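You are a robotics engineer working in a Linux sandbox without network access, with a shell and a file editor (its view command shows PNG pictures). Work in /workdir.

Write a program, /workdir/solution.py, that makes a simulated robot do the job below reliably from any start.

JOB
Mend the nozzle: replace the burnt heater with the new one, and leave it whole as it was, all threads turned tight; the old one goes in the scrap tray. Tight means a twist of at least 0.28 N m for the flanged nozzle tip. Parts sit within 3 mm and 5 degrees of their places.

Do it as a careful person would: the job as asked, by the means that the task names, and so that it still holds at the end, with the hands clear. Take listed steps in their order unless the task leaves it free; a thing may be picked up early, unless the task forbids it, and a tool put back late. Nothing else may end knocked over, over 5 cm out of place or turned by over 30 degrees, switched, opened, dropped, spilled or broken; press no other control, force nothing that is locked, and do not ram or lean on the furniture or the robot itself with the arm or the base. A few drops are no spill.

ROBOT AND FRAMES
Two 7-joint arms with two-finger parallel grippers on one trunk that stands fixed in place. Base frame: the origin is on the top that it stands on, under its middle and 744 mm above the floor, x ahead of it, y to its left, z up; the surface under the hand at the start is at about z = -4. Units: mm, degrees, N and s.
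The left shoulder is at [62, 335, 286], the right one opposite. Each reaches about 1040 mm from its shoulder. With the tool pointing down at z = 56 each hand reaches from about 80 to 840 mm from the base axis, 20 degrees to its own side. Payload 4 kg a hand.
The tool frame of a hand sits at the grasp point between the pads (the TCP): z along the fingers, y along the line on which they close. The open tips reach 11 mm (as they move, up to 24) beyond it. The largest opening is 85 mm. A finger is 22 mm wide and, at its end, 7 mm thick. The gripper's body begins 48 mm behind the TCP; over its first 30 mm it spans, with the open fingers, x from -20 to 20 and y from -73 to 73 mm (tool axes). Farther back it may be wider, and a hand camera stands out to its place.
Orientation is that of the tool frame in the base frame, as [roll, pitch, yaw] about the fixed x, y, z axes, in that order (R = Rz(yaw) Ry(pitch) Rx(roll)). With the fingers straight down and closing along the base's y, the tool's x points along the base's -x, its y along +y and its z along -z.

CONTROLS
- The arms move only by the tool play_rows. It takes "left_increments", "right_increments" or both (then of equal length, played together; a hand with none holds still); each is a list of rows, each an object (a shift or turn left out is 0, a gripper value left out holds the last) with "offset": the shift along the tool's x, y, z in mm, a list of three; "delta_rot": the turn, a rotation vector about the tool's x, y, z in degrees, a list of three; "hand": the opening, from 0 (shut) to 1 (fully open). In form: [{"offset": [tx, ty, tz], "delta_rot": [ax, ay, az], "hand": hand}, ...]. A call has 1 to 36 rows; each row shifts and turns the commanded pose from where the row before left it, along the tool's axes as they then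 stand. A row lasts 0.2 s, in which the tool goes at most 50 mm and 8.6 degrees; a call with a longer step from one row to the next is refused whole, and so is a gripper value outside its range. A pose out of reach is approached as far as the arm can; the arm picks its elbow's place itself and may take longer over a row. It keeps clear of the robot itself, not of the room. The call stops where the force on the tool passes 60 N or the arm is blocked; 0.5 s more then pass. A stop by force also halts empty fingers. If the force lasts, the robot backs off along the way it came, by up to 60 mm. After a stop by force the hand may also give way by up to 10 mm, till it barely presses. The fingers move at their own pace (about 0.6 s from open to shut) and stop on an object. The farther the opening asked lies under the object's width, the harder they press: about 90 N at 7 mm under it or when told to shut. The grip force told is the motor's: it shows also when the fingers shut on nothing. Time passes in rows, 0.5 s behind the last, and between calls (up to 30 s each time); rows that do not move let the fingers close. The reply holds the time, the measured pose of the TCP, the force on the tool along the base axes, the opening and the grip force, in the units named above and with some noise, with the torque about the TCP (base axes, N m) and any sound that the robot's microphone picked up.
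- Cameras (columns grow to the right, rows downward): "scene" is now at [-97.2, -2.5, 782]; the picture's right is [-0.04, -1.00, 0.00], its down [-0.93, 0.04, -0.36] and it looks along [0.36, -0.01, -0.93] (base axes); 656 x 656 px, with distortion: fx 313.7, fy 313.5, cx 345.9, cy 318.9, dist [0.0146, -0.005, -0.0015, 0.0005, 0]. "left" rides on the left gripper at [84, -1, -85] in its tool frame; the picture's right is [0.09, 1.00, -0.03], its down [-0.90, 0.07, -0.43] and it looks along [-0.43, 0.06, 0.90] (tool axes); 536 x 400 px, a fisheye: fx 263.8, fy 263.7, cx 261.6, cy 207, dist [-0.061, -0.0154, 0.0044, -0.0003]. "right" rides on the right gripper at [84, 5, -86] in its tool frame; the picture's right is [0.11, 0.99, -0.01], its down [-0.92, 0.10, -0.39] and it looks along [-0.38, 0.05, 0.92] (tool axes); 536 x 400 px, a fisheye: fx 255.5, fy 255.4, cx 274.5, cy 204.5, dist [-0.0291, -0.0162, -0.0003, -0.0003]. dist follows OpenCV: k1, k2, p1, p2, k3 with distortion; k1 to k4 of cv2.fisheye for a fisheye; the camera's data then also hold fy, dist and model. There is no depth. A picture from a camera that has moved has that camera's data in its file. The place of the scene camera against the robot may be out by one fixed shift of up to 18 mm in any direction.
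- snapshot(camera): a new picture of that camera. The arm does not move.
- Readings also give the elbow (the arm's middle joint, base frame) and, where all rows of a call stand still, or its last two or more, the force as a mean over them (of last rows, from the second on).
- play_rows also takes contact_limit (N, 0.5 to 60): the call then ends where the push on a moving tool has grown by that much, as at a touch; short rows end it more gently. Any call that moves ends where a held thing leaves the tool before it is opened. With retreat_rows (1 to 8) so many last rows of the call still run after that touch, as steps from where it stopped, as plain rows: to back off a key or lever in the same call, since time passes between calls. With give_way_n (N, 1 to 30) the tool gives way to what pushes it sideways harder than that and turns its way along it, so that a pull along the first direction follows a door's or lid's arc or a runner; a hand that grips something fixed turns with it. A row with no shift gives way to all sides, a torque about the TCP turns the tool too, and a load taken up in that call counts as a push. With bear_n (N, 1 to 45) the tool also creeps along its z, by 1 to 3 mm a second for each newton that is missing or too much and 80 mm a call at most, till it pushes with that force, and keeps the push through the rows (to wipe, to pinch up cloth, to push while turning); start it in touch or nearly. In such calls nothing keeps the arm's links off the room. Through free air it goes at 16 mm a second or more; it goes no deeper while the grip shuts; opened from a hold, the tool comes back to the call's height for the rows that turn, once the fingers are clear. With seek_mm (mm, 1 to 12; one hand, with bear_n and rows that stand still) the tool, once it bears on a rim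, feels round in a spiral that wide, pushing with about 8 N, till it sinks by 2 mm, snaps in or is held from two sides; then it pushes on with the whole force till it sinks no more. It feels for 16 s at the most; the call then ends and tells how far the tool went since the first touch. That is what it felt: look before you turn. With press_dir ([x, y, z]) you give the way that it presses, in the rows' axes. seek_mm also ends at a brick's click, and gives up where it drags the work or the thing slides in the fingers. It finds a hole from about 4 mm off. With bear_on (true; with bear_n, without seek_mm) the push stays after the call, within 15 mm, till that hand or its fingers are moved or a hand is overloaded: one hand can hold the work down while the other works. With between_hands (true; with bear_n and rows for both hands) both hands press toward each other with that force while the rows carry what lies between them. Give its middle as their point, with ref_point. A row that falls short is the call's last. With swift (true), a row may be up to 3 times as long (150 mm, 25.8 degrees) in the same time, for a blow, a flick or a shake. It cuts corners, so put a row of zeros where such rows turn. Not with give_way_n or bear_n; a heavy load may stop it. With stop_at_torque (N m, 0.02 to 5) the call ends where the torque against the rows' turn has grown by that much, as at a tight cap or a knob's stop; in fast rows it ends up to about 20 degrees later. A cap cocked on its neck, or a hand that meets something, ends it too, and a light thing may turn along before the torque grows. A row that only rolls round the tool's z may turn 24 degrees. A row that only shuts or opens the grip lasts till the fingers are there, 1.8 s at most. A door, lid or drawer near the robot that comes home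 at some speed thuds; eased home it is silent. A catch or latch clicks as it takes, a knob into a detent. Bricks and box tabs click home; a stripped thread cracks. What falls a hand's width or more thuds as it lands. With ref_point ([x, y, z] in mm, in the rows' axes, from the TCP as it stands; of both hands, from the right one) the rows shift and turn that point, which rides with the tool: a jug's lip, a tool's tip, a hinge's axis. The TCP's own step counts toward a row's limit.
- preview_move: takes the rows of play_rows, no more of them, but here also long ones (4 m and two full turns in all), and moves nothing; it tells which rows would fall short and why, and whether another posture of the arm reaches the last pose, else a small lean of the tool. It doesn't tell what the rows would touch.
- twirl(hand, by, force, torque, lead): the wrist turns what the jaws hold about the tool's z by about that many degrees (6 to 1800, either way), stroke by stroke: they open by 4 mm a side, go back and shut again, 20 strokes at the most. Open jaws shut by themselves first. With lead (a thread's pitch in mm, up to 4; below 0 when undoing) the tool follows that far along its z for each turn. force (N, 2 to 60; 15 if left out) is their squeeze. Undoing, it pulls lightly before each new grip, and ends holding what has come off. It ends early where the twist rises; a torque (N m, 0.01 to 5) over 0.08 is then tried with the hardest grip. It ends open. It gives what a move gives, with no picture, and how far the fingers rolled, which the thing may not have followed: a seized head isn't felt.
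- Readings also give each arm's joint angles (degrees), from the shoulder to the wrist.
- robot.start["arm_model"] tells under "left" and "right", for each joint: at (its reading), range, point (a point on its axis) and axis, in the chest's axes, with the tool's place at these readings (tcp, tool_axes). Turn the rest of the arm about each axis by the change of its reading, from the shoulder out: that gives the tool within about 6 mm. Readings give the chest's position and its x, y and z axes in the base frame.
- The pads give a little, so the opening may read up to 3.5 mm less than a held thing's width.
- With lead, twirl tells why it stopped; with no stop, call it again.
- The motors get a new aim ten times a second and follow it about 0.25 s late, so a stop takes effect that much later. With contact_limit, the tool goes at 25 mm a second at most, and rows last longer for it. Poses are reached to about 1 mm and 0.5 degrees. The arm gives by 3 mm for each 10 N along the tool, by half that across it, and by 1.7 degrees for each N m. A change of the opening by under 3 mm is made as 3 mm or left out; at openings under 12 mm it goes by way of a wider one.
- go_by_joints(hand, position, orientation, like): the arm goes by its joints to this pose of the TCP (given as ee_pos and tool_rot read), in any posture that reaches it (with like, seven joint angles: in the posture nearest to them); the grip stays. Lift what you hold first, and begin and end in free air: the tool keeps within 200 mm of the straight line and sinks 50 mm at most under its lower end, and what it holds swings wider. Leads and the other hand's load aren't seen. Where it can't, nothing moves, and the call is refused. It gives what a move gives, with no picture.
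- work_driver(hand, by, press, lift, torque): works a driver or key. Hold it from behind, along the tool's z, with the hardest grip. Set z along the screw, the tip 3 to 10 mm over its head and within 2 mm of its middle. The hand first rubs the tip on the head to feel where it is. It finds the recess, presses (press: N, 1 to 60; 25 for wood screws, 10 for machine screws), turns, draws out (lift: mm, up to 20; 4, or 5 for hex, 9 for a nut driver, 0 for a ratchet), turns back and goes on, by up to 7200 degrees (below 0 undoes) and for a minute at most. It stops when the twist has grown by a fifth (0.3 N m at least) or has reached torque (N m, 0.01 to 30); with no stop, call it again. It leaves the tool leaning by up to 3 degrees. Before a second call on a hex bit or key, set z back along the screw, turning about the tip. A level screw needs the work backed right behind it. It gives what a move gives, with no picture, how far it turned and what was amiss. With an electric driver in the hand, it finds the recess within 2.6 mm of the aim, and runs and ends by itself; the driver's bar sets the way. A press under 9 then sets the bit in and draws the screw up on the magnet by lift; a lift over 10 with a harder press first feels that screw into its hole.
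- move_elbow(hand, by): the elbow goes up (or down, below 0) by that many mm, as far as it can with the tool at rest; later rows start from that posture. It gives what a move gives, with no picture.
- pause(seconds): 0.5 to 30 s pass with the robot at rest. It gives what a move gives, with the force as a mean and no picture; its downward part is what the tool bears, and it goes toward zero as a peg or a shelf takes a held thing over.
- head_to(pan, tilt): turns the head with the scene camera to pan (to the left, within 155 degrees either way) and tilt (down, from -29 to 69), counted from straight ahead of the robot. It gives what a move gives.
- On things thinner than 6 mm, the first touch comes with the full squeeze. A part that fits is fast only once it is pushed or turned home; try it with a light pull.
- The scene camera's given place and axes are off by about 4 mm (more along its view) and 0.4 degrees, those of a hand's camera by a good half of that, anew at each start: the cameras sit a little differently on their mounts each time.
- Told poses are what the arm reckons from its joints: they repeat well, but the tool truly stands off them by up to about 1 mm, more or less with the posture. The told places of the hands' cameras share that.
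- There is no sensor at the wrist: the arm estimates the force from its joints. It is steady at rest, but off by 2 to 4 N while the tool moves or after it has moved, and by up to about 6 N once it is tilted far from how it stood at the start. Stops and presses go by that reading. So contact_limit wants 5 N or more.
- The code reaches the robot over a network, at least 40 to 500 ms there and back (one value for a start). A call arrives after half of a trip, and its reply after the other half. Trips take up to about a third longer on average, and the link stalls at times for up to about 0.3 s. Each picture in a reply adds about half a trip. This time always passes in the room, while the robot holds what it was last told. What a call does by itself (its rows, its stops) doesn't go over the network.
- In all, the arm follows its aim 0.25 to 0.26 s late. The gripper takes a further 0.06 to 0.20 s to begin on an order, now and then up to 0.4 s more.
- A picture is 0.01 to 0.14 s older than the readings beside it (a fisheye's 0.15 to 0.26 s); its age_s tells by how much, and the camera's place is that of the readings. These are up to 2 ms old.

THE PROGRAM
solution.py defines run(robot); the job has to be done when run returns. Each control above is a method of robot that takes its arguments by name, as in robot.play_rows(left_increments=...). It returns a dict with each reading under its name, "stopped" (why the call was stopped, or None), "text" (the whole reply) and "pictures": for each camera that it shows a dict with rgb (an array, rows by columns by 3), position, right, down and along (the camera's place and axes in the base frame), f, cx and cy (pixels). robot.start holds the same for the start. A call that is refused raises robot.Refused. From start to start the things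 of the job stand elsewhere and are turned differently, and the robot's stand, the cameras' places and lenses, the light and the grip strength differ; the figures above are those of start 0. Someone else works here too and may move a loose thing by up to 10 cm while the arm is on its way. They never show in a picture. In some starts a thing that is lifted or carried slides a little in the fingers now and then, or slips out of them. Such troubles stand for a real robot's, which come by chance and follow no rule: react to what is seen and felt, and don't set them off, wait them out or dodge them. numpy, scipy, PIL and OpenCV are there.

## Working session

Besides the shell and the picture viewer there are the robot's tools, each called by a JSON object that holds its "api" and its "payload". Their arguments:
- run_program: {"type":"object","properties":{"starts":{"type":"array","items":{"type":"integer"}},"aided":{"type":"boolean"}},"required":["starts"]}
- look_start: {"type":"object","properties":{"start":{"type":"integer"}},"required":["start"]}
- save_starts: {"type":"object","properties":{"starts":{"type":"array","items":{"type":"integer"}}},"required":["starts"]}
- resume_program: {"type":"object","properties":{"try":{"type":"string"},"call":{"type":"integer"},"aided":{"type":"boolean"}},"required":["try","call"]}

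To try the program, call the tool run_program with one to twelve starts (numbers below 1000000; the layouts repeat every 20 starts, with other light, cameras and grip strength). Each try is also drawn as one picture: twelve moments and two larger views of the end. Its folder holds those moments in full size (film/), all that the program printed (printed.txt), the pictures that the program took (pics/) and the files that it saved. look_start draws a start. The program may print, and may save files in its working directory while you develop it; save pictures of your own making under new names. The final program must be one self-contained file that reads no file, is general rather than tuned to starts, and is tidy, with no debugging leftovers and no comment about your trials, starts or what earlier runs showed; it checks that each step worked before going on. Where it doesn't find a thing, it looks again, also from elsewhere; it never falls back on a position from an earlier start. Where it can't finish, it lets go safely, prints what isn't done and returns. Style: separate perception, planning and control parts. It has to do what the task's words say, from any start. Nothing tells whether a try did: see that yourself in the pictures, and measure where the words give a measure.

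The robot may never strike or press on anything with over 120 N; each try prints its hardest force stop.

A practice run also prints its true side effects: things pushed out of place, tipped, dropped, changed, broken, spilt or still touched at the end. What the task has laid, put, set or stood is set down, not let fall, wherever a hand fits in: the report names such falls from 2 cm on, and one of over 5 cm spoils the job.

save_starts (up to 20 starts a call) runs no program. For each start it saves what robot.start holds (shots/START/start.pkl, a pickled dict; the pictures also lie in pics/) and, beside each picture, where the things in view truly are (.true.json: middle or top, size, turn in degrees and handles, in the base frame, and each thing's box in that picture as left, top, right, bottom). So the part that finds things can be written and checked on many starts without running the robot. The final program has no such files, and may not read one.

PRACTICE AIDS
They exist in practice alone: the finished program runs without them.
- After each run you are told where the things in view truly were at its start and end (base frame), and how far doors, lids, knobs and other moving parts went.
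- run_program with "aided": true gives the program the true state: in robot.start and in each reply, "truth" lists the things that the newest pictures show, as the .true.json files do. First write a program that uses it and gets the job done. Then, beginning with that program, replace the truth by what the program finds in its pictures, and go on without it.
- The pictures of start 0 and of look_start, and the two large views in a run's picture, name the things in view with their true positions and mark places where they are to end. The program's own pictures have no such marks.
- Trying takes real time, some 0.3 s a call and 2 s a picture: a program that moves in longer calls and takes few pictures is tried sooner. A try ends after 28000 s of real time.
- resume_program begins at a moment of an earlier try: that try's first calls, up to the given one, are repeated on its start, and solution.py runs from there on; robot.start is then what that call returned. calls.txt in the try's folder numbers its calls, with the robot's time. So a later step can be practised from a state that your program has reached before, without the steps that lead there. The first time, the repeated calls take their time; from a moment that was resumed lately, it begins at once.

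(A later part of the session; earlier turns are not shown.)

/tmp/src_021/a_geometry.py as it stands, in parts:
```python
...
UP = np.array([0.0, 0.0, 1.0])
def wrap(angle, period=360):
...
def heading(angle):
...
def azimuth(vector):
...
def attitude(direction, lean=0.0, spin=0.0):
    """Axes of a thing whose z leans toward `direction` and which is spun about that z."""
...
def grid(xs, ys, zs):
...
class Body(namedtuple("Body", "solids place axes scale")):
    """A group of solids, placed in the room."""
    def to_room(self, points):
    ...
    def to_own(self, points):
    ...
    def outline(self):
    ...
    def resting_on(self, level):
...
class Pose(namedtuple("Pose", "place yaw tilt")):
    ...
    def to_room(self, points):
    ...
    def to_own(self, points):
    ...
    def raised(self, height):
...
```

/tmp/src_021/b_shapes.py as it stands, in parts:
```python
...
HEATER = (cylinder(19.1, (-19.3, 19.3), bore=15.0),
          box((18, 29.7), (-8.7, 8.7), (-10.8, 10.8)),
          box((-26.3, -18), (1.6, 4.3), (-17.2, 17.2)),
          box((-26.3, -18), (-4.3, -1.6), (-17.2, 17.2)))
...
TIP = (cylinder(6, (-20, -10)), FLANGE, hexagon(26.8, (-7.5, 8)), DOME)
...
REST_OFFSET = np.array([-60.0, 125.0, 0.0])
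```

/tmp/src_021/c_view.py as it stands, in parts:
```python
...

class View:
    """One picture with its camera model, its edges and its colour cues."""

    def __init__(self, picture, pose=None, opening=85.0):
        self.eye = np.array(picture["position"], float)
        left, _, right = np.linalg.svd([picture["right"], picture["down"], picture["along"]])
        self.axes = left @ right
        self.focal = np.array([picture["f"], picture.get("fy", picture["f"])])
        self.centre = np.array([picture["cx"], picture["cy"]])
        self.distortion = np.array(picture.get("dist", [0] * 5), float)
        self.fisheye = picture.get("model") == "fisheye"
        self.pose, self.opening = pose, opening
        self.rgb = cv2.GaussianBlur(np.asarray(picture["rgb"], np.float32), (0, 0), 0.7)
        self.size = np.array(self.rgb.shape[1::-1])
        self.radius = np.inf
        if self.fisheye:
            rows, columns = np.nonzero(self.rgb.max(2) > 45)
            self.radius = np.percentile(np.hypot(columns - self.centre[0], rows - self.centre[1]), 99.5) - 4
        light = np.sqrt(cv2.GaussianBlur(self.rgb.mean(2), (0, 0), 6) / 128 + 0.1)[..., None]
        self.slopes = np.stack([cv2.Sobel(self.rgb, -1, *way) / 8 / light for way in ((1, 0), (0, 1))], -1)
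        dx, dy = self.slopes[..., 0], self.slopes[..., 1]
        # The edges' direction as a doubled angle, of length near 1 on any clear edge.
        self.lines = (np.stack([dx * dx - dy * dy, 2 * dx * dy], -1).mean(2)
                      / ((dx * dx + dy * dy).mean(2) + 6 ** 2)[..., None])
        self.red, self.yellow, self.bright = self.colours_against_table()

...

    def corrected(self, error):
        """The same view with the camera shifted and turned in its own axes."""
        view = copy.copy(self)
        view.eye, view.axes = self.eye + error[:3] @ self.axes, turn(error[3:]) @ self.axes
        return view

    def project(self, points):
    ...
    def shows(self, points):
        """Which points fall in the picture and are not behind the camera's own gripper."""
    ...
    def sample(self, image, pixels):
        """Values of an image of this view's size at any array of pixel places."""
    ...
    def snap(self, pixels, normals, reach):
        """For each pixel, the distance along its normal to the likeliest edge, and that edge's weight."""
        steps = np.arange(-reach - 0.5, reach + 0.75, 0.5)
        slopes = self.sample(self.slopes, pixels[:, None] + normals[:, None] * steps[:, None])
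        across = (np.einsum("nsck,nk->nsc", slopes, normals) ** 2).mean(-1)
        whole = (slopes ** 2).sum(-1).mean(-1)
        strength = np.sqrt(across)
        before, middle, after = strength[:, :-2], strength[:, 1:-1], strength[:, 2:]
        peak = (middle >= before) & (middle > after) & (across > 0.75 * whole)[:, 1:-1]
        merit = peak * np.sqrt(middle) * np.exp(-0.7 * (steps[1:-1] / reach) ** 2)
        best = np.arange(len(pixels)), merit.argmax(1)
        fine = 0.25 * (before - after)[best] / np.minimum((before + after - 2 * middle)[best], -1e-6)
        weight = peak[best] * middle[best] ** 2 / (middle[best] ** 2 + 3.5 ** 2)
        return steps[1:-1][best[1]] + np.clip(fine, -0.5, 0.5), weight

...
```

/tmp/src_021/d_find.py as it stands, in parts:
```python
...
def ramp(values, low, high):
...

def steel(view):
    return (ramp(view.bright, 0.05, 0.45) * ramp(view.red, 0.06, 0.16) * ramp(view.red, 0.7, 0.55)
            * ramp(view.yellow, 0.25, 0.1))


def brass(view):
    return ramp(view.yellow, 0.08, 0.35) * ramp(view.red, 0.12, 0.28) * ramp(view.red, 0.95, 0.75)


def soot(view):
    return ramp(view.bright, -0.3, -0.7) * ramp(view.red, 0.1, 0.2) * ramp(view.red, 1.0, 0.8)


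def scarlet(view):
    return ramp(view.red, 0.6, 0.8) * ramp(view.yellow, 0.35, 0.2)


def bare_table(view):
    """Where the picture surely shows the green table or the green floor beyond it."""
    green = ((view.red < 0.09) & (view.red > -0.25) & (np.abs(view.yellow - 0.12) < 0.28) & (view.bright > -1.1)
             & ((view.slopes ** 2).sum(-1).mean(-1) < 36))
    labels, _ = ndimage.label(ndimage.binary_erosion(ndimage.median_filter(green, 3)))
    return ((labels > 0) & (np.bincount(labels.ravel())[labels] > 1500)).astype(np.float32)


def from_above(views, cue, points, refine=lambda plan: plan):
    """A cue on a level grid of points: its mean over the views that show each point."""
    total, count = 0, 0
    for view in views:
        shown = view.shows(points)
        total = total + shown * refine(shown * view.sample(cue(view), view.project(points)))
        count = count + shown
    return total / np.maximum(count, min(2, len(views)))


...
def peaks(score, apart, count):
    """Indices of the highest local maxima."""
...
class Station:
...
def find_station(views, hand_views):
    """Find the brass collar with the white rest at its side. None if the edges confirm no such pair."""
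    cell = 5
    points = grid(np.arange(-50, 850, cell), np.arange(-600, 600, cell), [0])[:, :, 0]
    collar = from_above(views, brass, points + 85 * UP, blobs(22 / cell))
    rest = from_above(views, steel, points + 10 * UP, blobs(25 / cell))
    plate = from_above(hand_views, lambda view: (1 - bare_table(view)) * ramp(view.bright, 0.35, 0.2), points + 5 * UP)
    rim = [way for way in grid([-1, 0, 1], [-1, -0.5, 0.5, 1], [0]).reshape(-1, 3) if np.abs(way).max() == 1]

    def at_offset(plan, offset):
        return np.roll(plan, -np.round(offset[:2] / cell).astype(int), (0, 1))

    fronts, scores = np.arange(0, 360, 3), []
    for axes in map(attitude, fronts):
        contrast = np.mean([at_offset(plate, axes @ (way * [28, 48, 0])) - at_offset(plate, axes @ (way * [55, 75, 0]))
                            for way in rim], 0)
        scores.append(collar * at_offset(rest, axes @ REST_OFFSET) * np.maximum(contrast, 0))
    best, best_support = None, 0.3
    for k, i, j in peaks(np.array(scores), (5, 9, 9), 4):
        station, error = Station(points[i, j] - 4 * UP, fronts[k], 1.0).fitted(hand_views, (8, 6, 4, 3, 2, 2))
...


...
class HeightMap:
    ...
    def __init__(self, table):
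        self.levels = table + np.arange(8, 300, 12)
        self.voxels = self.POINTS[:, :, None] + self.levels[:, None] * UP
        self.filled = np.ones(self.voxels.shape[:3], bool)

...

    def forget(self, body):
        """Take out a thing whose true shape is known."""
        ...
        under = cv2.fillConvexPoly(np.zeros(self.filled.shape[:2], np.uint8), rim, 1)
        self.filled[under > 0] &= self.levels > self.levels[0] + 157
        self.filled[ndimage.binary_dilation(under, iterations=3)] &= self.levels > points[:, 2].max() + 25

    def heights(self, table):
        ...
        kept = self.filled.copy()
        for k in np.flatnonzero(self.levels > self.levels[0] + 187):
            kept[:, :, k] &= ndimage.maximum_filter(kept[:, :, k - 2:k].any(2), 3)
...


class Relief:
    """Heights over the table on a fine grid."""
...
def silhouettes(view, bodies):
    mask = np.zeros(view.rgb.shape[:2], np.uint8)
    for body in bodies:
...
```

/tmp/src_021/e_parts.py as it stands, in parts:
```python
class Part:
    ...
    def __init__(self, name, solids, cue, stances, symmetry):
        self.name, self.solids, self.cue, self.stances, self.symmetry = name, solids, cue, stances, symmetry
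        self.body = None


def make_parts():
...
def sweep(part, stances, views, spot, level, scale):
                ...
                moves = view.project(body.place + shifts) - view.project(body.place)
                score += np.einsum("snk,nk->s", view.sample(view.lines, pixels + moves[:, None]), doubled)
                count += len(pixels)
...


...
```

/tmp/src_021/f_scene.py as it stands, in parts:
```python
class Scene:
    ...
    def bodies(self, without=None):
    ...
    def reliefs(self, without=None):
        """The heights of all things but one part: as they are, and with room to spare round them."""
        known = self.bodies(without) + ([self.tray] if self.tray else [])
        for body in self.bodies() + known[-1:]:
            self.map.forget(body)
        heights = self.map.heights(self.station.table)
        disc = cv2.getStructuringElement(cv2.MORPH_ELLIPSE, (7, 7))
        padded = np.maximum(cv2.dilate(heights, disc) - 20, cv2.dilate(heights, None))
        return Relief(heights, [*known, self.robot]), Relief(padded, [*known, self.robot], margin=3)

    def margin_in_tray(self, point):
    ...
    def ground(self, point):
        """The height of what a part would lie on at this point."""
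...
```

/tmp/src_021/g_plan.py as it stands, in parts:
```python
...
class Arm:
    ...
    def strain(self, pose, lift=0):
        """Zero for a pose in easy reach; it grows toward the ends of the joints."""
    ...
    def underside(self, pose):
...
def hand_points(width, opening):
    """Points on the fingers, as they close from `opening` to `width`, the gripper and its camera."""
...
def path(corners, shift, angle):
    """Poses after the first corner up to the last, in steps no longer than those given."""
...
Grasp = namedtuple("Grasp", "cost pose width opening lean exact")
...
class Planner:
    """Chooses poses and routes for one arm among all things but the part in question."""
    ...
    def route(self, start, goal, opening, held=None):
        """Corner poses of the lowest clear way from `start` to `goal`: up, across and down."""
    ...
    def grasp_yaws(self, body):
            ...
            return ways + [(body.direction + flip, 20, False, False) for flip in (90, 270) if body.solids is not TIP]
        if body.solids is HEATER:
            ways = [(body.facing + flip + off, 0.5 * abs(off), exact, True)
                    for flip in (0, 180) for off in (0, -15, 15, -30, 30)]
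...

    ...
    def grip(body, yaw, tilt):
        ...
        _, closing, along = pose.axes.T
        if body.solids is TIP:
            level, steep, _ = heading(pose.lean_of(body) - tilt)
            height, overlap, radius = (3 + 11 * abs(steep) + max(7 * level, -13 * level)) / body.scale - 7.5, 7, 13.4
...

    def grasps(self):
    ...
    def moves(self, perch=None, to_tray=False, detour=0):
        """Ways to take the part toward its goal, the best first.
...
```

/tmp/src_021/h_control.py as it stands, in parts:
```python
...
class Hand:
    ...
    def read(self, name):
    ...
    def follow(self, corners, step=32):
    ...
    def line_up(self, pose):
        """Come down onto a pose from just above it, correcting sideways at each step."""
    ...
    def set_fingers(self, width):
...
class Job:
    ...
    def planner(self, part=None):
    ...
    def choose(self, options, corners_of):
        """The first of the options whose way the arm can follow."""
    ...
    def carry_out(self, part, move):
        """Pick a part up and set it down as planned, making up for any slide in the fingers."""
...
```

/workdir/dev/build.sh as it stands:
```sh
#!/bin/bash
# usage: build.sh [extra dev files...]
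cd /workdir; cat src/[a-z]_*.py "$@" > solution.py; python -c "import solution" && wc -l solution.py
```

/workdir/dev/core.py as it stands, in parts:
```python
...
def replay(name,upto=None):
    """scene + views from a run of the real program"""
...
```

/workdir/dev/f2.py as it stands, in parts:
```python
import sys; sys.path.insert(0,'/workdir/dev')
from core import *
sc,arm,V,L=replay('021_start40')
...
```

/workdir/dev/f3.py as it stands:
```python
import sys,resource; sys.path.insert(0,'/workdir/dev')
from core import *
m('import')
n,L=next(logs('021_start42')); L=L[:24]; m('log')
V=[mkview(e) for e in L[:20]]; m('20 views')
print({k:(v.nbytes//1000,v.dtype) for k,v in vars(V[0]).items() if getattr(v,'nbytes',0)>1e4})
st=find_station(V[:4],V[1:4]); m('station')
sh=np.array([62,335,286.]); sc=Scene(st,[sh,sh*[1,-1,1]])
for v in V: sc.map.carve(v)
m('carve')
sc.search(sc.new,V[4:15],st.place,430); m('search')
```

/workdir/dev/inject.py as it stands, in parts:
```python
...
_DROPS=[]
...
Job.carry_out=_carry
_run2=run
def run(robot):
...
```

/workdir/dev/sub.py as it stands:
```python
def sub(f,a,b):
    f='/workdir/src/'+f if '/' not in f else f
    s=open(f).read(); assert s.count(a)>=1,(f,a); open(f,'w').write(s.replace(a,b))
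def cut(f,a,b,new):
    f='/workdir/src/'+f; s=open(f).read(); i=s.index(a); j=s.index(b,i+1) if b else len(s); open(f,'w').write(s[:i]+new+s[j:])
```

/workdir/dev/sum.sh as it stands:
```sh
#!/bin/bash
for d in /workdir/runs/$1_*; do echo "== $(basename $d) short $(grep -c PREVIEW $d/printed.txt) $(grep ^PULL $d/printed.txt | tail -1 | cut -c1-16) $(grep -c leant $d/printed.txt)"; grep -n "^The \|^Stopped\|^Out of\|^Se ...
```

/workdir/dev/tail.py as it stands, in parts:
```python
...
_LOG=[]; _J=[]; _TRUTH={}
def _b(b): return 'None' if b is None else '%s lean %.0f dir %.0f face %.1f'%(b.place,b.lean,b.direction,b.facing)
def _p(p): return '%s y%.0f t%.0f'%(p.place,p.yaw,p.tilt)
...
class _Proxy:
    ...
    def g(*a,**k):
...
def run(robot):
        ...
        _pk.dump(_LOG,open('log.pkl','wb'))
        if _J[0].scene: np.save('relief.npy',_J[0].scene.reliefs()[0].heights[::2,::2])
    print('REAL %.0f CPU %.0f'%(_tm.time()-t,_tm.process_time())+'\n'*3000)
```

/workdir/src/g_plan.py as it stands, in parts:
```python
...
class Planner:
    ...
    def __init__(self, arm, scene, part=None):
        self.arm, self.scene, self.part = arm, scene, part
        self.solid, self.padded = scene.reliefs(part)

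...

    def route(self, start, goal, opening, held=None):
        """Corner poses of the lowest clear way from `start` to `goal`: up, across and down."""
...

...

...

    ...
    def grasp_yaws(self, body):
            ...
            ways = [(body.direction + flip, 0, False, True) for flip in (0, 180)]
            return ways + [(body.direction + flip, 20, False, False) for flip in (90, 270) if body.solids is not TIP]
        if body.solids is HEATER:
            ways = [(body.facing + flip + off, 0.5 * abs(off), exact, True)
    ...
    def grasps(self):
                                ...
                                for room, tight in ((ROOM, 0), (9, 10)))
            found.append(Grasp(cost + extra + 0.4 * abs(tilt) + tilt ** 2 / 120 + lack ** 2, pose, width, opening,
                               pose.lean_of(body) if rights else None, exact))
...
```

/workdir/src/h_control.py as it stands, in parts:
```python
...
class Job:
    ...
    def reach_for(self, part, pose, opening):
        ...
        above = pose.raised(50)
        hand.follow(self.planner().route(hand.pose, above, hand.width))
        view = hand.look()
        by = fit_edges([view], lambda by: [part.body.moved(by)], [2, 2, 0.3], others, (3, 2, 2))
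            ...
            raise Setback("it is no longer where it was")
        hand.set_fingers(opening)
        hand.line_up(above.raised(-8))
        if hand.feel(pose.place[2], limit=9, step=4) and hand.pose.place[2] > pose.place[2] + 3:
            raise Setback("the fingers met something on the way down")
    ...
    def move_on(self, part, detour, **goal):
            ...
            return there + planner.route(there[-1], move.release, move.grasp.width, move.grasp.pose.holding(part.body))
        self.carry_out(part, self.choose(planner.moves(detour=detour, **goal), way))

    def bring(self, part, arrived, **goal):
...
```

```bash
cd /workdir; cat > /tmp/e4.py <<'E'
import sys; sys.path.insert(0,'/workdir/dev')
from sub import *
h='h_control.py'; g='g_plan.py'; d='d_find.py'; c='c_view.py'; e='e_parts.py'; f='f_scene.py'
# ---- memory
sub(c,'''class View:
    """One picture with its camera model, its edges and its colour cues."""
''','''class Image:
    """Pixels, with edges and colour cues that are worked out on demand and kept for the latest few images."""

    def __init__(self, rgb):
        self.rgb, self.table_tone = np.array(rgb, np.uint8), 0

    def smooth(self):
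        return cv2.GaussianBlur(self.rgb.astype(np.float32), (0, 0), 0.7)

    def tone(self):
        return np.log(cv2.GaussianBlur(self.smooth(), (0, 0), 0.8) + 10)

    @functools.lru_cache(maxsize=5)
    def colours(self):
        """How much redder, yellower and brighter than the green table each pixel is (log ratios)."""
        tone = self.tone() - self.table_tone
        return tone[..., 0] - tone[..., 1], tone[..., 1] - tone[..., 2], tone[..., 0].copy()

    @functools.lru_cache(maxsize=5)
    def slopes(self):
        rgb = self.smooth()
        light = np.sqrt(cv2.GaussianBlur(rgb.mean(2), (0, 0), 6) / 128 + 0.1)[..., None]
        return np.stack([cv2.Sobel(rgb, -1, *way) / 8 / light for way in ((1, 0), (0, 1))], -1)

    @functools.lru_cache(maxsize=3)
    def lines(self):
        """The edges' direction as a doubled angle, of length near 1 on any clear edge."""
        dx, dy = np.moveaxis(self.slopes(), -1, 0)
        return (np.stack([dx * dx - dy * dy, 2 * dx * dy], -1).mean(2)
                / ((dx * dx + dy * dy).mean(2) + 6 ** 2)[..., None])


class View:
    """An image with the model of the camera that took it."""
''')
cut(c,"        self.rgb = cv2.GaussianBlur(np.asarray","    def corrected(",'''        self.image = Image(picture["rgb"])
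        self.size = np.array(self.image.rgb.shape[1::-1])
        self.radius = np.inf
        if self.fisheye:
            rows, columns = np.nonzero(self.image.smooth().max(2) > 45)
            self.radius = np.percentile(np.hypot(columns - self.centre[0], rows - self.centre[1]), 99.5) - 4
        self.image.table_tone = self.table_tone()

    def table_tone(self):
        tone, points = self.image.tone(), grid(np.arange(0, 650, 15), np.arange(-450, 451, 15), [0])
        samples = self.sample(tone, self.project(points[self.shows(points)]))
        green = samples[samples[:, 1] - samples[:, 0] > 0.09]
        return np.median(green if len(green) else tone.reshape(-1, 3), axis=0)

''')
sub(c,"self.sample(self.slopes,","self.sample(self.image.slopes(),")
cut(d,"def steel(view):","    labels, _ = ndimage.label(ndimage.binary_erosion",'''def steel(view):
    red, yellow, bright = view.image.colours()
    return ramp(bright, 0.05, 0.45) * ramp(red, 0.06, 0.16) * ramp(red, 0.7, 0.55) * ramp(yellow, 0.25, 0.1)


def brass(view):
    red, yellow, _ = view.image.colours()
    return ramp(yellow, 0.08, 0.35) * ramp(red, 0.12, 0.28) * ramp(red, 0.95, 0.75)


def soot(view):
    red, _, bright = view.image.colours()
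    return ramp(bright, -0.3, -0.7) * ramp(red, 0.1, 0.2) * ramp(red, 1.0, 0.8)


def scarlet(view):
    red, yellow, _ = view.image.colours()
    return ramp(red, 0.6, 0.8) * ramp(yellow, 0.35, 0.2)


def bare_table(view):
    """Where the picture surely shows the green table or the green floor beyond it."""
    red, yellow, bright = view.image.colours()
    green = ((red < 0.09) & (red > -0.25) & (np.abs(yellow - 0.12) < 0.28) & (bright > -1.1)
             & ((view.image.slopes() ** 2).sum(-1).mean(-1) < 36))
''')
sub(d,"np.zeros(view.rgb.shape[:2], np.uint8)","np.zeros(view.size[::-1], np.uint8)")
sub(e,"view.sample(view.lines,","view.sample(view.image.lines(),")
sub(d,'''    fronts, scores = np.arange(0, 360, 3), []
    for axes in map(attitude, fronts):
''','''    fronts = np.arange(0, 360, 3)
    scores = np.zeros(fronts.shape + collar.shape, np.float32)
    for k, axes in enumerate(map(attitude, fronts)):
''')
sub(d,"        scores.append(collar * at_offset(rest, axes @ REST_OFFSET) * np.maximum(contrast, 0))","        scores[k] = collar * at_offset(rest, axes @ REST_OFFSET) * np.maximum(contrast, 0)")
sub(d,"peaks(np.array(scores), (5, 9, 9), 4)","peaks(scores, (5, 9, 9), 4)")
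cut(d,"        self.voxels = self.POINTS","    def forget(",'''        self.filled = np.ones(self.POINTS.shape[:2] + self.levels.shape, bool)

    def carve(self, view):
        bare = bare_table(view)
        for level, filled in zip(self.levels, np.moveaxis(self.filled, -1, 0)):
            points = self.POINTS[filled] + level * UP
            filled[filled.copy()] = ~(view.shows(points) & (view.sample(bare, view.project(points)) > 0.9))

''')
sub(d,"self.levels > self.levels[0] + 157","self.levels > self.levels[0] + 160")
sub(d,"self.levels > self.levels[0] + 187","self.levels > self.levels[0] + 190")
# ---- known things weigh more
sub(f,'''        """The heights of all things but one part: as they are, and with room to spare round them."""
        known = self.bodies(without) + ([self.tray] if self.tray else [])
        for body in self.bodies() + known[-1:]:
            self.map.forget(body)
''','''        """Heights, one part left out: of the things of known shape, of all things, and of these with room to spare."""
        tray = [self.tray] if self.tray else []
        known = [*self.bodies(without), *tray, self.robot]
        for body in self.bodies() + tray:
            self.map.forget(body)
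''')
sub(f,'''        return Relief(heights, [*known, self.robot]), Relief(padded, [*known, self.robot], margin=3)
''','''        bare = np.full_like(heights, self.station.table)
        return Relief(bare, known), Relief(heights, known), Relief(padded, known, margin=3)
''')
cut(g,"        self.solid, self.padded = scene.reliefs(part)","    def route(",'''        self.known, self.solid, self.padded = scene.reliefs(part)

    def cost(self, pose, width=20, opening=85, lift=90):
        """How awkward a pose is: by reach, and by how near the hand and the arm come to things."""
        points = np.vstack([pose.to_room(hand_points(round(width), round(opening))), self.arm.underside(pose)])
        hit, inside, near = (np.clip(relief(points) - points[:, 2], 0, 8)
                             for relief in (self.known, self.solid, self.padded))
        return (self.arm.strain(pose, lift) + 5 * hit.max() ** 2 + 8 * inside.max() + 0.5 * inside.sum()
                + 2 * near.max() + 0.1 * near.sum())

''')
sub(g,'''            return ways + [(body.direction + flip, 20, False, False) for flip in (90, 270) if body.solids is not TIP]
''','''            ways += [(body.direction + off, 50, False, False) for off in (-20, 20, 160, 200)]
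            return ways + [(body.direction + flip, 20, False, False) for flip in (90, 270) if body.solids is not TIP]
''')
sub(g,'''            found.append(Grasp(cost + extra''','''            cost += 70 * sum(np.linalg.norm(pose.place - bad.place) < 8 and np.abs(pose.axes - bad.axes).max() < 0.25
                             for bad in self.part.failed_grips)
            found.append(Grasp(cost + extra''')
sub(e,'''        self.body = None

''','''        self.body, self.failed_grips = None, []

''')
sub(h,'''        self.carry_out(part, self.choose(planner.moves(detour=detour, **goal), way))
''','''        move = self.choose(planner.moves(detour=detour, **goal), way)
        try:
            self.carry_out(part, move)
        except Setback:
            part.failed_grips.append(move.grasp.pose)
            raise
''')
sub(h,'''        hand.follow(self.planner().route(hand.pose, above, hand.width))
''','''        hand.set_fingers(opening)
        hand.follow(self.planner().route(hand.pose, above, opening))
''')
sub(h,'''        hand.set_fingers(opening)
        hand.line_up(above.raised(-8))
''','''        hand.line_up(above.raised(-8))
''')
E
python /tmp/e4.py; sed -i 's/reliefs()\[0\]/reliefs()[1]/' dev/tail.py; dev/build.sh; python dev/lint.py; time python dev/f3.py; python dev/f2.py | tail -14
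```

```text
1772 solution.py
unused def run
unused local edges {'eye'}
unused def __call__
[]
undefined set()
long []
import 82 MB peak 82 now
log 138 MB peak 97 now
20 views 138 MB peak 112 now
{'raw': (643, dtype('uint8'))}
134 yaw -141 tilt -30 strain 1 inside 14.5 n 6
142 yaw 59 tilt -40 strain 31 inside -1.3 n 0
172 yaw 19 tilt 20 strain 0 inside 20.6 n 3
200 yaw 39 tilt 30 strain 0 inside 106.8 n 17
213 yaw -161 tilt -30 strain 8 inside 60.8 n 10
240 yaw -141 tilt -40 strain 22 inside 106.2 n 19
284 46 (-141, -20, -20) [ 175.73 -192.95   24.79]
296 63 (19, 10, 10) [ 174.62 -195.13   25.24]
296 63 (-161, -10, -10) [ 172.93 -192.83   25.24]
300 67 (-161, 0, 0) [ 171.23 -192.39   25.89]
302 64 (-161, -20, -20) [ 176.64 -194.69   24.79]
363 126 (39, 20, 20) [ 175.73 -192.95   24.79]
368 111 (-121, 40, 40) [ 196.12 -198.01   24.03]
379 134 (-141, -30, -30) [ 177.49 -191.51   24.8 ]Traceback (most recent call last):
  File "/workdir/dev/f3.py", line 8, in <module>
    st=find_station(V[:4],V[1:4]); m('station')
  File "/workdir/src/d_find.py", line 114, in find_station
    plate = from_above(hand_views, lambda view: (1 - bare_table(view)) * ramp(view.bright, 0.35, 0.2), points + 5 * UP)
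  File "/workdir/src/d_find.py", line 62, in from_above
    total = total + shown * refine(shown * view.sample(cue(view), view.project(points)))
                                                       ~~~^^^^^^
  File "/workdir/src/d_find.py", line 114, in <lambda>
    plate = from_above(hand_views, lambda view: (1 - bare_table(view)) * ramp(view.bright, 0.35, 0.2), points + 5 * UP)
                                                                              ^^^^^^^^^^^
AttributeError: 'View' object has no attribute 'bright'

real	0m0.844s
user	0m0.883s
sys	0m0.124s
```

```bash
cd /workdir; python - <<'E'
import sys; sys.path.insert(0,'/workdir/dev')
from sub import *
d='d_find.py'
sub(d,"from_above(hand_views, lambda view: (1 - bare_table(view)) * ramp(view.bright, 0.35, 0.2), points + 5 * UP)","from_above(hand_views, slate, points + 5 * UP)")
sub(d,'''def from_above(''','''def slate(view):
    _, _, bright = view.image.colours()
    return (1 - bare_table(view)) * ramp(bright, 0.35, 0.2)


def from_above(''')
E
grep -n "view\.\(rgb\|slopes\|lines\|red\|yellow\|bright\)\|self\.slopes\b[^(]" src/*; time python dev/f3.py; grep -n "pic \|^MOVES\|^The\|CONFIRM noz" runs/020_start33/printed.txt | sed -n 36,50p | cut -c1-170
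```

```text
import 82 MB peak 82 now
log 138 MB peak 97 now
20 views 138 MB peak 112 now
{'raw': (643, dtype('uint8'))}
station 187 MB peak 153 now
carve 187 MB peak 177 now
search 187 MB peak 184 now
169:  #213 pic 31
171:  #217 pic 32
173:  #221 pic 33
174:CONFIRM nozzle tip 0.28 [ 372.5 -235.9    5.3] lean 108 dir -102 face 14.2 TRUE [372.0, -237.0, 6.0] face 165 tilt 108 (0.2s)
176:MOVES ['597(417) [ 368.7 -254.5   17.9] y-102 t40 w25 o34 -> [312.3  83.9  32.9] y-22 t-30'] (2.8s)
178:  #225 pic 34
185:  #233 pic 35
190:  #238 pic 36
201:  #249 pic 37
203:  #253 pic 38
205:  #257 pic 39
206:CONFIRM nozzle tip 0.46 [317.8  83.3   9. ] lean 37 dir -20 face 3.4 TRUE [319.0, 83.0, 12.0] face 56 tilt 39 (0.2s)
207:MOVES ['137(11) [326.5  80.2  29.2] y160 t-20 w25 o42 -> [ 296.  -258.2   39.1] y100 t17'] (1.5s)
209:  #261 pic 40
215:  #268 pic 41
real	0m17.611s
user	0m17.860s
sys	0m0.271s
```

```bash
cd /workdir; cat > dev/mc.py <<'E'
import sys; sys.path.insert(0,'/workdir/dev')
from core import *
rng=np.random.default_rng(int(sys.argv[1])); res={}
for name in sys.argv[2:]:
    sc,arm,V,L=replay(name); st=sc.station; new0=sc.new.body
    for kind in ('tip','new','collar'):
        sc.tip.body=st.rested_tip; sc.new.body=new0; sc.collar.body=st.collar if kind=='tip' else None; sc.old.body=st.heater if kind!='new' else None
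        part=getattr(sc,kind); part.body=None; pl=Planner(arm,sc,part); n=0
        while n<14:
            far={'tip':st.rest.place,'new':new0.place,'collar':st.place+150*heading(rng.uniform(0,360))}[kind]
            P=st.place+(far-st.place)*rng.uniform(0,1)+rng.normal(0,35,3)
            lean,spin={'tip':(107,0),'new':(90,71),'collar':(0,0)}[kind]
            b=Body(part.solids,P,attitude(rng.uniform(0,360),lean,spin),st.scale).resting_on(sc.ground(P))
            if (pl.solid(b.outline)>b.outline[:,2]+1).any(): continue
            n+=1; part.body=b; g=pl.grasps()[0]
            Q=g.pose.to_room(hand_points(round(g.width),round(g.opening))); hit=(pl.known(Q)-Q[:,2]).max(); ins=(pl.solid(Q)-Q[:,2]).max()
            bad=hit>3 or ins>8 or arm.strain(g.pose,90)>40
            res.setdefault(kind,[]).append(bad)
            if bad: print(name[4:],kind,'at',st.barrel.to_own(b.place)[:2].round(),'dir %.0f'%wrap(b.direction-azimuth(b.place-st.place)),'cost %.0f hit %.0f in %.0f strain %.0f tilt %d'%(g.cost,hit,ins,arm.strain(g.pose,90),g.pose.tilt))
print({k:'%d/%d'%(sum(v),len(v)) for k,v in res.items()})
E
(python dev/mc.py 1 021_start40 021_start41 021_start42 > /tmp/a.txt &  python dev/mc.py 2 021_start45 021_start46 019_start13 > /tmp/b.txt; wait); cat /tmp/a.txt /tmp/b.txt
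```

```text
start40 tip at [-38.  42.] dir -123 cost 223 hit -1 in 45 strain 0 tilt 40
start40 tip at [-17.  47.] dir -113 cost 519 hit 79 in 79 strain 0 tilt 30
start41 tip at [-23.  47.] dir -140 cost 338 hit -2 in 119 strain 62 tilt -70
start41 tip at [-58.  21.] dir 148 cost 166 hit 3 in 3 strain 0 tilt 0
start41 tip at [-38.  33.] dir 120 cost 517 hit 73 in 73 strain 1 tilt -20
start41 tip at [-58. -43.] dir -140 cost 142 hit 3 in 3 strain 0 tilt 0
start42 tip at [-32.  30.] dir 114 cost 571 hit 78 in 78 strain 0 tilt 30
start42 tip at [-62.  46.] dir 149 cost 102 hit 3 in 3 strain 0 tilt 0
start42 tip at [-38. -35.] dir 161 cost 174 hit -5 in 87 strain 0 tilt -10
{'tip': '9/42', 'new': '0/42', 'collar': '0/42'}
start45 tip at [-24.  81.] dir -41 cost 360 hit 6 in 6 strain 50 tilt 30
start45 tip at [-64. 193.] dir -119 cost 461 hit 10 in 10 strain 0 tilt 10
start46 tip at [-2. 49.] dir 130 cost 514 hit 77 in 77 strain 0 tilt 30
start46 tip at [-65.  63.] dir -109 cost 428 hit 7 in 7 strain 0 tilt 30
start13 tip at [30. 39.] dir 106 cost 536 hit 74 in 74 strain 0 tilt -30
{'tip': '5/42', 'new': '0/42', 'collar': '0/42'}
```

```bash
cd /workdir; python - <<'E'
import sys; sys.path.insert(0,'/workdir/dev')
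from sub import *
g='g_plan.py'
sub(g,'''            ways += [(body.direction + off, 50, False, False) for off in (-20, 20, 160, 200)]
            return ways + [(body.direction + flip, 20, False, False) for flip in (90, 270) if body.solids is not TIP]
''','''            ways += [(body.direction + flip, 30, False, False) for flip in (90, 270)]
            return ways + [(body.direction + off, 50, False, False) for off in (-20, 20, 160, 200)]
''')
sub(g,'''        if body.solids is TIP:
            level, steep''','''        endwise = abs(closing @ body.axes[:, 2]) > 0.7
        if endwise:
            height, overlap, radius = 0, 12, 0
        elif body.solids is TIP:
            level, steep''')
sub(g,'''        if body.solids is HEATER:
            x, y, z =''','''        if endwise or body.solids is HEATER:
            x, y, z =''')
E
sed -i "s/for kind in ('tip','new','collar')/for kind in ('tip','tip','tip')/" dev/mc.py
(python dev/mc.py 1 021_start40 021_start41 021_start42 > /tmp/a.txt &  python dev/mc.py 2 021_start45 021_start46 019_start13 > /tmp/b.txt; wait); cat /tmp/a.txt /tmp/b.txt
```

```text
start41 tip at [-58.  21.] dir 148 cost 166 hit 3 in 3 strain 0 tilt 0
start41 tip at [-145.   94.] dir -128 cost 70 hit -5 in -5 strain 46 tilt 10
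start42 tip at [-62.  46.] dir 149 cost 102 hit 3 in 3 strain 0 tilt 0
start42 tip at [-38. -35.] dir 161 cost 174 hit -5 in 87 strain 0 tilt -10
{'tip': '4/126'}
start45 tip at [-24.  81.] dir -41 cost 252 hit 5 in 5 strain 0 tilt -20
start45 tip at [14. 80.] dir 142 cost 127 hit 3 in 3 strain 0 tilt 0
start45 tip at [-72.  62.] dir 97 cost 116 hit -2 in -2 strain 75 tilt 20
start45 tip at [-51.  68.] dir 103 cost 161 hit -1 in 20 strain 0 tilt -20
start45 tip at [-16. 131.] dir 133 cost 341 hit 6 in 6 strain 24 tilt 30
start46 tip at [-2. 49.] dir 130 cost 462 hit 26 in 26 strain 0 tilt 10
start46 tip at [-65.  63.] dir -109 cost 119 hit -4 in -4 strain 65 tilt 0
start46 tip at [-89.  40.] dir 82 cost 124 hit -4 in -4 strain 63 tilt 0
start46 tip at [-79.  68.] dir 105 cost 142 hit -4 in 42 strain 0 tilt 10
start46 tip at [-90.  71.] dir -11 cost 219 hit -2 in 64 strain 0 tilt 30
start46 tip at [30. 40.] dir 144 cost 490 hit 56 in 56 strain 0 tilt 0
start46 tip at [-99.  54.] dir 26 cost 153 hit -7 in 32 strain 4 tilt 0
start13 tip at [-48.  78.] dir -62 cost 305 hit -2 in 112 strain 113 tilt -30
start13 tip at [-130.   75.] dir 95 cost 193 hit -2 in 32 strain 0 tilt 10
start13 tip at [-42.  71.] dir 140 cost 120 hit 3 in 3 strain 0 tilt 0
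{'tip': '15/126'}
```

```bash
cd /workdir; python - <<'E'
s=open('/workdir/dev/inject.py').read()
i=s.index('_run2=run')
s=s[:i]+'''_gy=Planner.grasp_yaws; _FORCE=[30,50]
def _yaws(s,body):
    w=_gy(s,body)
    if body.solids is TIP and body.lean>60 and _FORCE:
        k=_FORCE.pop(0); print('INJECT force',k); return [x for x in w if x[1]==k]
    return w
Planner.grasp_yaws=_yaws
_DROPS.extend(['nozzle tip','nozzle tip+'])
'''
open('/workdir/dev/inject3.py','w').write(s)
E
dev/build.sh; python dev/lint.py | tail -3; dev/build.sh dev/tail.py dev/inject3.py
```

```text
1780 solution.py
[]
undefined set()
long []
1870 solution.py
```

{"api": "run_program", "payload": {"starts": [40,45,46,53,51,48], "aided": true}}

```text
start 40: the program ran to its end; ended at 1091 s after 719 calls; force stops 0; side effects: none; picture: runs/022_start40/film.png
truly, at the start (base frame, mm): new heater middle [2.0, -138.0, 16.0], turned -20.0 degrees; retaining collar middle [210.0, -49.0, 85.0], turned -85.0 degrees; flanged nozzle tip middle [210.0, -49.0, 104.0], turned 79.0 degrees; burnt heater middle [208.0, -49.0, 59.0], turned -85.0 degrees; scrap tray top [199.0, 145.0, 0.0], turned -87.0 degrees; leaflet middle [518.0, -66.0, 137.0], turned -74.0 degrees; steel flask middle [558.0, 332.0, 117.0], turned -148.0 degrees; scrap tray middle [199.0, 145.0, 11.0], turned -87.0 degrees
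truly, at the end (base frame, mm): new heater middle [208.0, -50.0, 59.0], turned -85.0 degrees; retaining collar middle [210.0, -49.0, 85.0], turned -82.0 degrees; flanged nozzle tip middle [210.0, -49.0, 103.0], turned 80.0 degrees; burnt heater middle [198.0, 143.0, 20.0], turned -25.0 degrees; scrap tray top [199.0, 145.0, 0.0], turned -87.0 degrees; scrap tray middle [199.0, 145.0, 11.0], turned -87.0 degrees; steel flask middle [558.0, 332.0, 117.0], turned -148.0 degrees; leaflet middle [518.0, -66.0, 137.0], turned -74.0 degrees

start 45: the program ran to its end; ended at 1349 s after 762 calls; force stops 0; side effects: none; picture: runs/022_start45/film.png
truly, at the start (base frame, mm): new heater middle [582.0, 79.0, 18.0], turned -117.0 degrees; retaining collar middle [528.0, 1.0, 84.0], turned 171.0 degrees; flanged nozzle tip middle [528.0, 1.0, 101.0], turned 171.0 degrees; burnt heater middle [528.0, 3.0, 59.0], turned 171.0 degrees; scrap tray top [729.0, 43.0, 3.0], turned 162.0 degrees; leaflet middle [447.0, -214.0, 135.0], turned 172.0 degrees
truly, at the end (base frame, mm): new heater middle [528.0, 3.0, 59.0], turned 170.0 degrees; retaining collar middle [528.0, 1.0, 84.0], turned 172.0 degrees; flanged nozzle tip middle [528.0, 1.0, 101.0], turned -7.0 degrees; burnt heater middle [730.0, 44.0, 22.0], turned 111.0 degrees; scrap tray top [729.0, 43.0, 3.0], turned 162.0 degrees; scrap tray middle [729.0, 43.0, 14.0], turned 162.0 degrees; masterbatch jar middle [975.0, -102.0, 72.0], turned -148.0 degrees

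start 46: the program ran to its end; ended at 1354 s after 876 calls; force stops 0; side effects: none; picture: runs/022_start46/film.png
truly, at the start (base frame, mm): new heater middle [179.0, -239.0, 18.0], turned 178.0 degrees; retaining collar middle [246.0, -2.0, 85.0], turned -100.0 degrees; flanged nozzle tip middle [246.0, -2.0, 103.0], turned 7.0 degrees; burnt heater middle [244.0, -2.0, 60.0], turned -100.0 degrees; scrap tray top [217.0, 259.0, 3.0], turned -127.0 degrees; leaflet middle [454.0, -108.0, 133.0], turned -108.0 degrees; water bottle middle [452.0, 326.0, 99.0], turned -109.0 degrees; scrap tray middle [217.0, 259.0, 15.0], turned -127.0 degrees
truly, at the end (base frame, mm): new heater middle [244.0, -2.0, 60.0], turned -100.0 degrees; retaining collar middle [246.0, -3.0, 85.0], turned -100.0 degrees; flanged nozzle tip middle [-34.0, 270.0, -29.0], turned -98.0 degrees; burnt heater middle [150.0, 591.0, 22.0], turned 47.0 degrees; leaflet middle [460.0, -111.0, 133.0], turned -108.0 degrees

start 53: the program ran to its end; ended at 919 s after 521 calls; force stops 0; side effects: none; picture: runs/022_start53/film.png
truly, at the start (base frame, mm): new heater middle [81.0, -134.0, 11.0], turned 80.0 degrees; retaining collar middle [237.0, -138.0, 76.0], turned -90.0 degrees; flanged nozzle tip middle [237.0, -138.0, 93.0], turned -90.0 degrees; burnt heater middle [235.0, -138.0, 52.0], turned -90.0 degrees; scrap tray top [199.0, 49.0, -4.0], turned -75.0 degrees; mould cleaner spray middle [385.0, -539.0, 127.0], turned 140.0 degrees; leaflet middle [485.0, -181.0, 122.0], turned -95.0 degrees
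truly, at the end (base frame, mm): new heater middle [81.0, -134.0, 11.0], turned 80.0 degrees; retaining collar middle [237.0, -138.0, 76.0], turned -90.0 degrees; flanged nozzle tip middle [230.0, -138.0, 99.0], turned 132.0 degrees; burnt heater middle [235.0, -138.0, 52.0], turned -90.0 degrees; scrap tray top [199.0, 49.0, -4.0], turned -75.0 degrees; leaflet middle [485.0, -181.0, 122.0], turned -95.0 degrees; scrap tray middle [199.0, 49.0, 7.0], turned -75.0 degrees; mould cleaner spray middle [385.0, -539.0, 127.0], turned 140.0 degrees

start 51: the program ran to its end; ended at 988 s after 667 calls; force stops 0; side effects: none; picture: runs/022_start51/film.png
truly, at the start (base frame, mm): new heater middle [510.0, 252.0, 13.0], turned 124.0 degrees; retaining collar middle [382.0, 51.0, 78.0], turned 100.0 degrees; flanged nozzle tip middle [382.0, 51.0, 95.0], turned -125.0 degrees; burnt heater middle [384.0, 52.0, 53.0], turned 100.0 degrees; scrap tray top [483.0, -154.0, -1.0], turned 118.0 degrees; leaflet middle [196.0, -50.0, 121.0], turned 102.0 degrees; scrap tray middle [483.0, -154.0, 10.0], turned 118.0 degrees; steel flask middle [497.0, 461.0, 115.0], turned 22.0 degrees
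truly, at the end (base frame, mm): new heater middle [384.0, 52.0, 53.0], turned 100.0 degrees; retaining collar middle [382.0, 51.0, 78.0], turned 120.0 degrees; flanged nozzle tip middle [382.0, 51.0, 94.0], turned 91.0 degrees; burnt heater middle [485.0, -153.0, 17.0], turned 100.0 degrees; scrap tray top [483.0, -154.0, -1.0], turned 118.0 degrees; scrap tray middle [483.0, -154.0, 10.0], turned 118.0 degrees; leaflet middle [196.0, -50.0, 121.0], turned 102.0 degrees

start 48: the program ran to its end; ended at 1513 s after 982 calls; force stops 0; side effects: none; picture: runs/022_start48/film.png
truly, at the start (base frame, mm): new heater middle [74.0, -182.0, 16.0], turned -29.0 degrees; retaining collar middle [234.0, -33.0, 85.0], turned -80.0 degrees; flanged nozzle tip middle [234.0, -33.0, 104.0], turned 164.0 degrees; burnt heater middle [231.0, -33.0, 59.0], turned -80.0 degrees; scrap tray top [221.0, 235.0, 1.0], turned -93.0 degrees; leaflet middle [487.0, 72.0, 132.0], turned -77.0 degrees; scrap tray middle [221.0, 235.0, 12.0], turned -93.0 degrees; water bottle middle [384.0, 464.0, 97.0], turned -92.0 degrees
truly, at the end (base frame, mm): new heater middle [231.0, -33.0, 59.0], turned -80.0 degrees; retaining collar middle [234.0, -33.0, 85.0], turned -79.0 degrees; flanged nozzle tip middle [234.0, -33.0, 102.0], turned 82.0 degrees; burnt heater middle [230.0, 207.0, 20.0], turned 41.0 degrees; scrap tray top [221.0, 235.0, 1.0], turned -93.0 degrees; scrap tray middle [221.0, 235.0, 12.0], turned -93.0 degrees; water bottle middle [384.0, 464.0, 97.0], turned -92.0 degrees; leaflet middle [487.0, 72.0, 132.0], turned -77.0 degrees
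```

```bash
cd /workdir; dev/sum.sh 022 | cut -c1-130
```

```text
== 022_start40 short 1 PULL_TIGHT 0.80  0
130:INJECT drop nozzle tip [237.6 -95.4 145.9]
131:The nozzle tip: injected
357:INJECT drop nozzle tip+ [224.1 -71.9 147. ]
358:The nozzle tip: injected
384:The nozzle tip: the fingers did not close on it as planned
586:The nozzle is mended.
== 022_start45 short 0 PULL_TIGHT 0.95  0
210:INJECT drop nozzle tip [474.8 -14.7 243.1]
211:The nozzle tip: injected
442:INJECT drop nozzle tip+ [501.4  -7.1 145.2]
443:The nozzle tip: injected
473:The nozzle tip: the fingers did not close on it as planned
628:The nozzle is mended.
== 022_start46 short 8  0
150:INJECT drop nozzle tip [272.  -95.5 144.5]
151:The nozzle tip: injected
168:INJECT force 30
200:INJECT force 50
511:INJECT drop nozzle tip+ [242.2  -1.4 149.8]
512:The nozzle tip: injected
558:The nozzle tip: the fingers did not close on it as planned
580:The nozzle tip: it slipped out of the fingers
659:Stopped: the nozzle tip was not found. Not done: screw the tip in tight; check the finished work.
== 022_start48 short 1 PULL_TIGHT 0.98  0
130:INJECT drop nozzle tip [251.1 -57.3 144.9]
131:The nozzle tip: injected
153:The nozzle tip: it is no longer where it was
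168:The nozzle tip: it is no longer where it was
198:The nozzle tip: it is no longer where it was
229:The nozzle tip: it is no longer where it was
244:The nozzle tip: it is no longer where it was
259:The nozzle tip: it is no longer where it was
274:The nozzle tip: it is no longer where it was
489:INJECT drop nozzle tip+ [234.7 -32.7 148.5]
490:The nozzle tip: injected
508:INJECT force 30
538:INJECT force 50
784:The nozzle is mended.
== 022_start51 short 0 PULL_TIGHT 0.86  0
145:INJECT drop nozzle tip [307.4 154.3 135.9]
146:The nozzle tip: injected
360:INJECT drop nozzle tip+ [349.2  95.8 138.2]
361:The nozzle tip: injected
538:The nozzle is mended.
== 022_start53 short 4  0
161:INJECT drop nozzle tip [ 237.6 -138.8  135.6]
162:The nozzle tip: injected
184:The nozzle tip: it is no longer where it was
199:The nozzle tip: it is no longer where it was
229:The nozzle tip: it is no longer where it was
244:The nozzle tip: it is no longer where it was
259:The nozzle tip: it is no longer where it was
274:The nozzle tip: it is no longer where it was
289:The nozzle tip: it is no longer where it was
304:The nozzle tip: it is no longer where it was
319:The nozzle tip: it is no longer where it was
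350:The nozzle tip: it is no longer where it was
365:The nozzle tip: it is no longer where it was
380:The nozzle tip: it is no longer where it was
395:The nozzle tip: it is no longer where it was
397:Stopped: the nozzle tip could not be brought to its place. Not done: take off the tip and the collar; put the burnt heater in 
```

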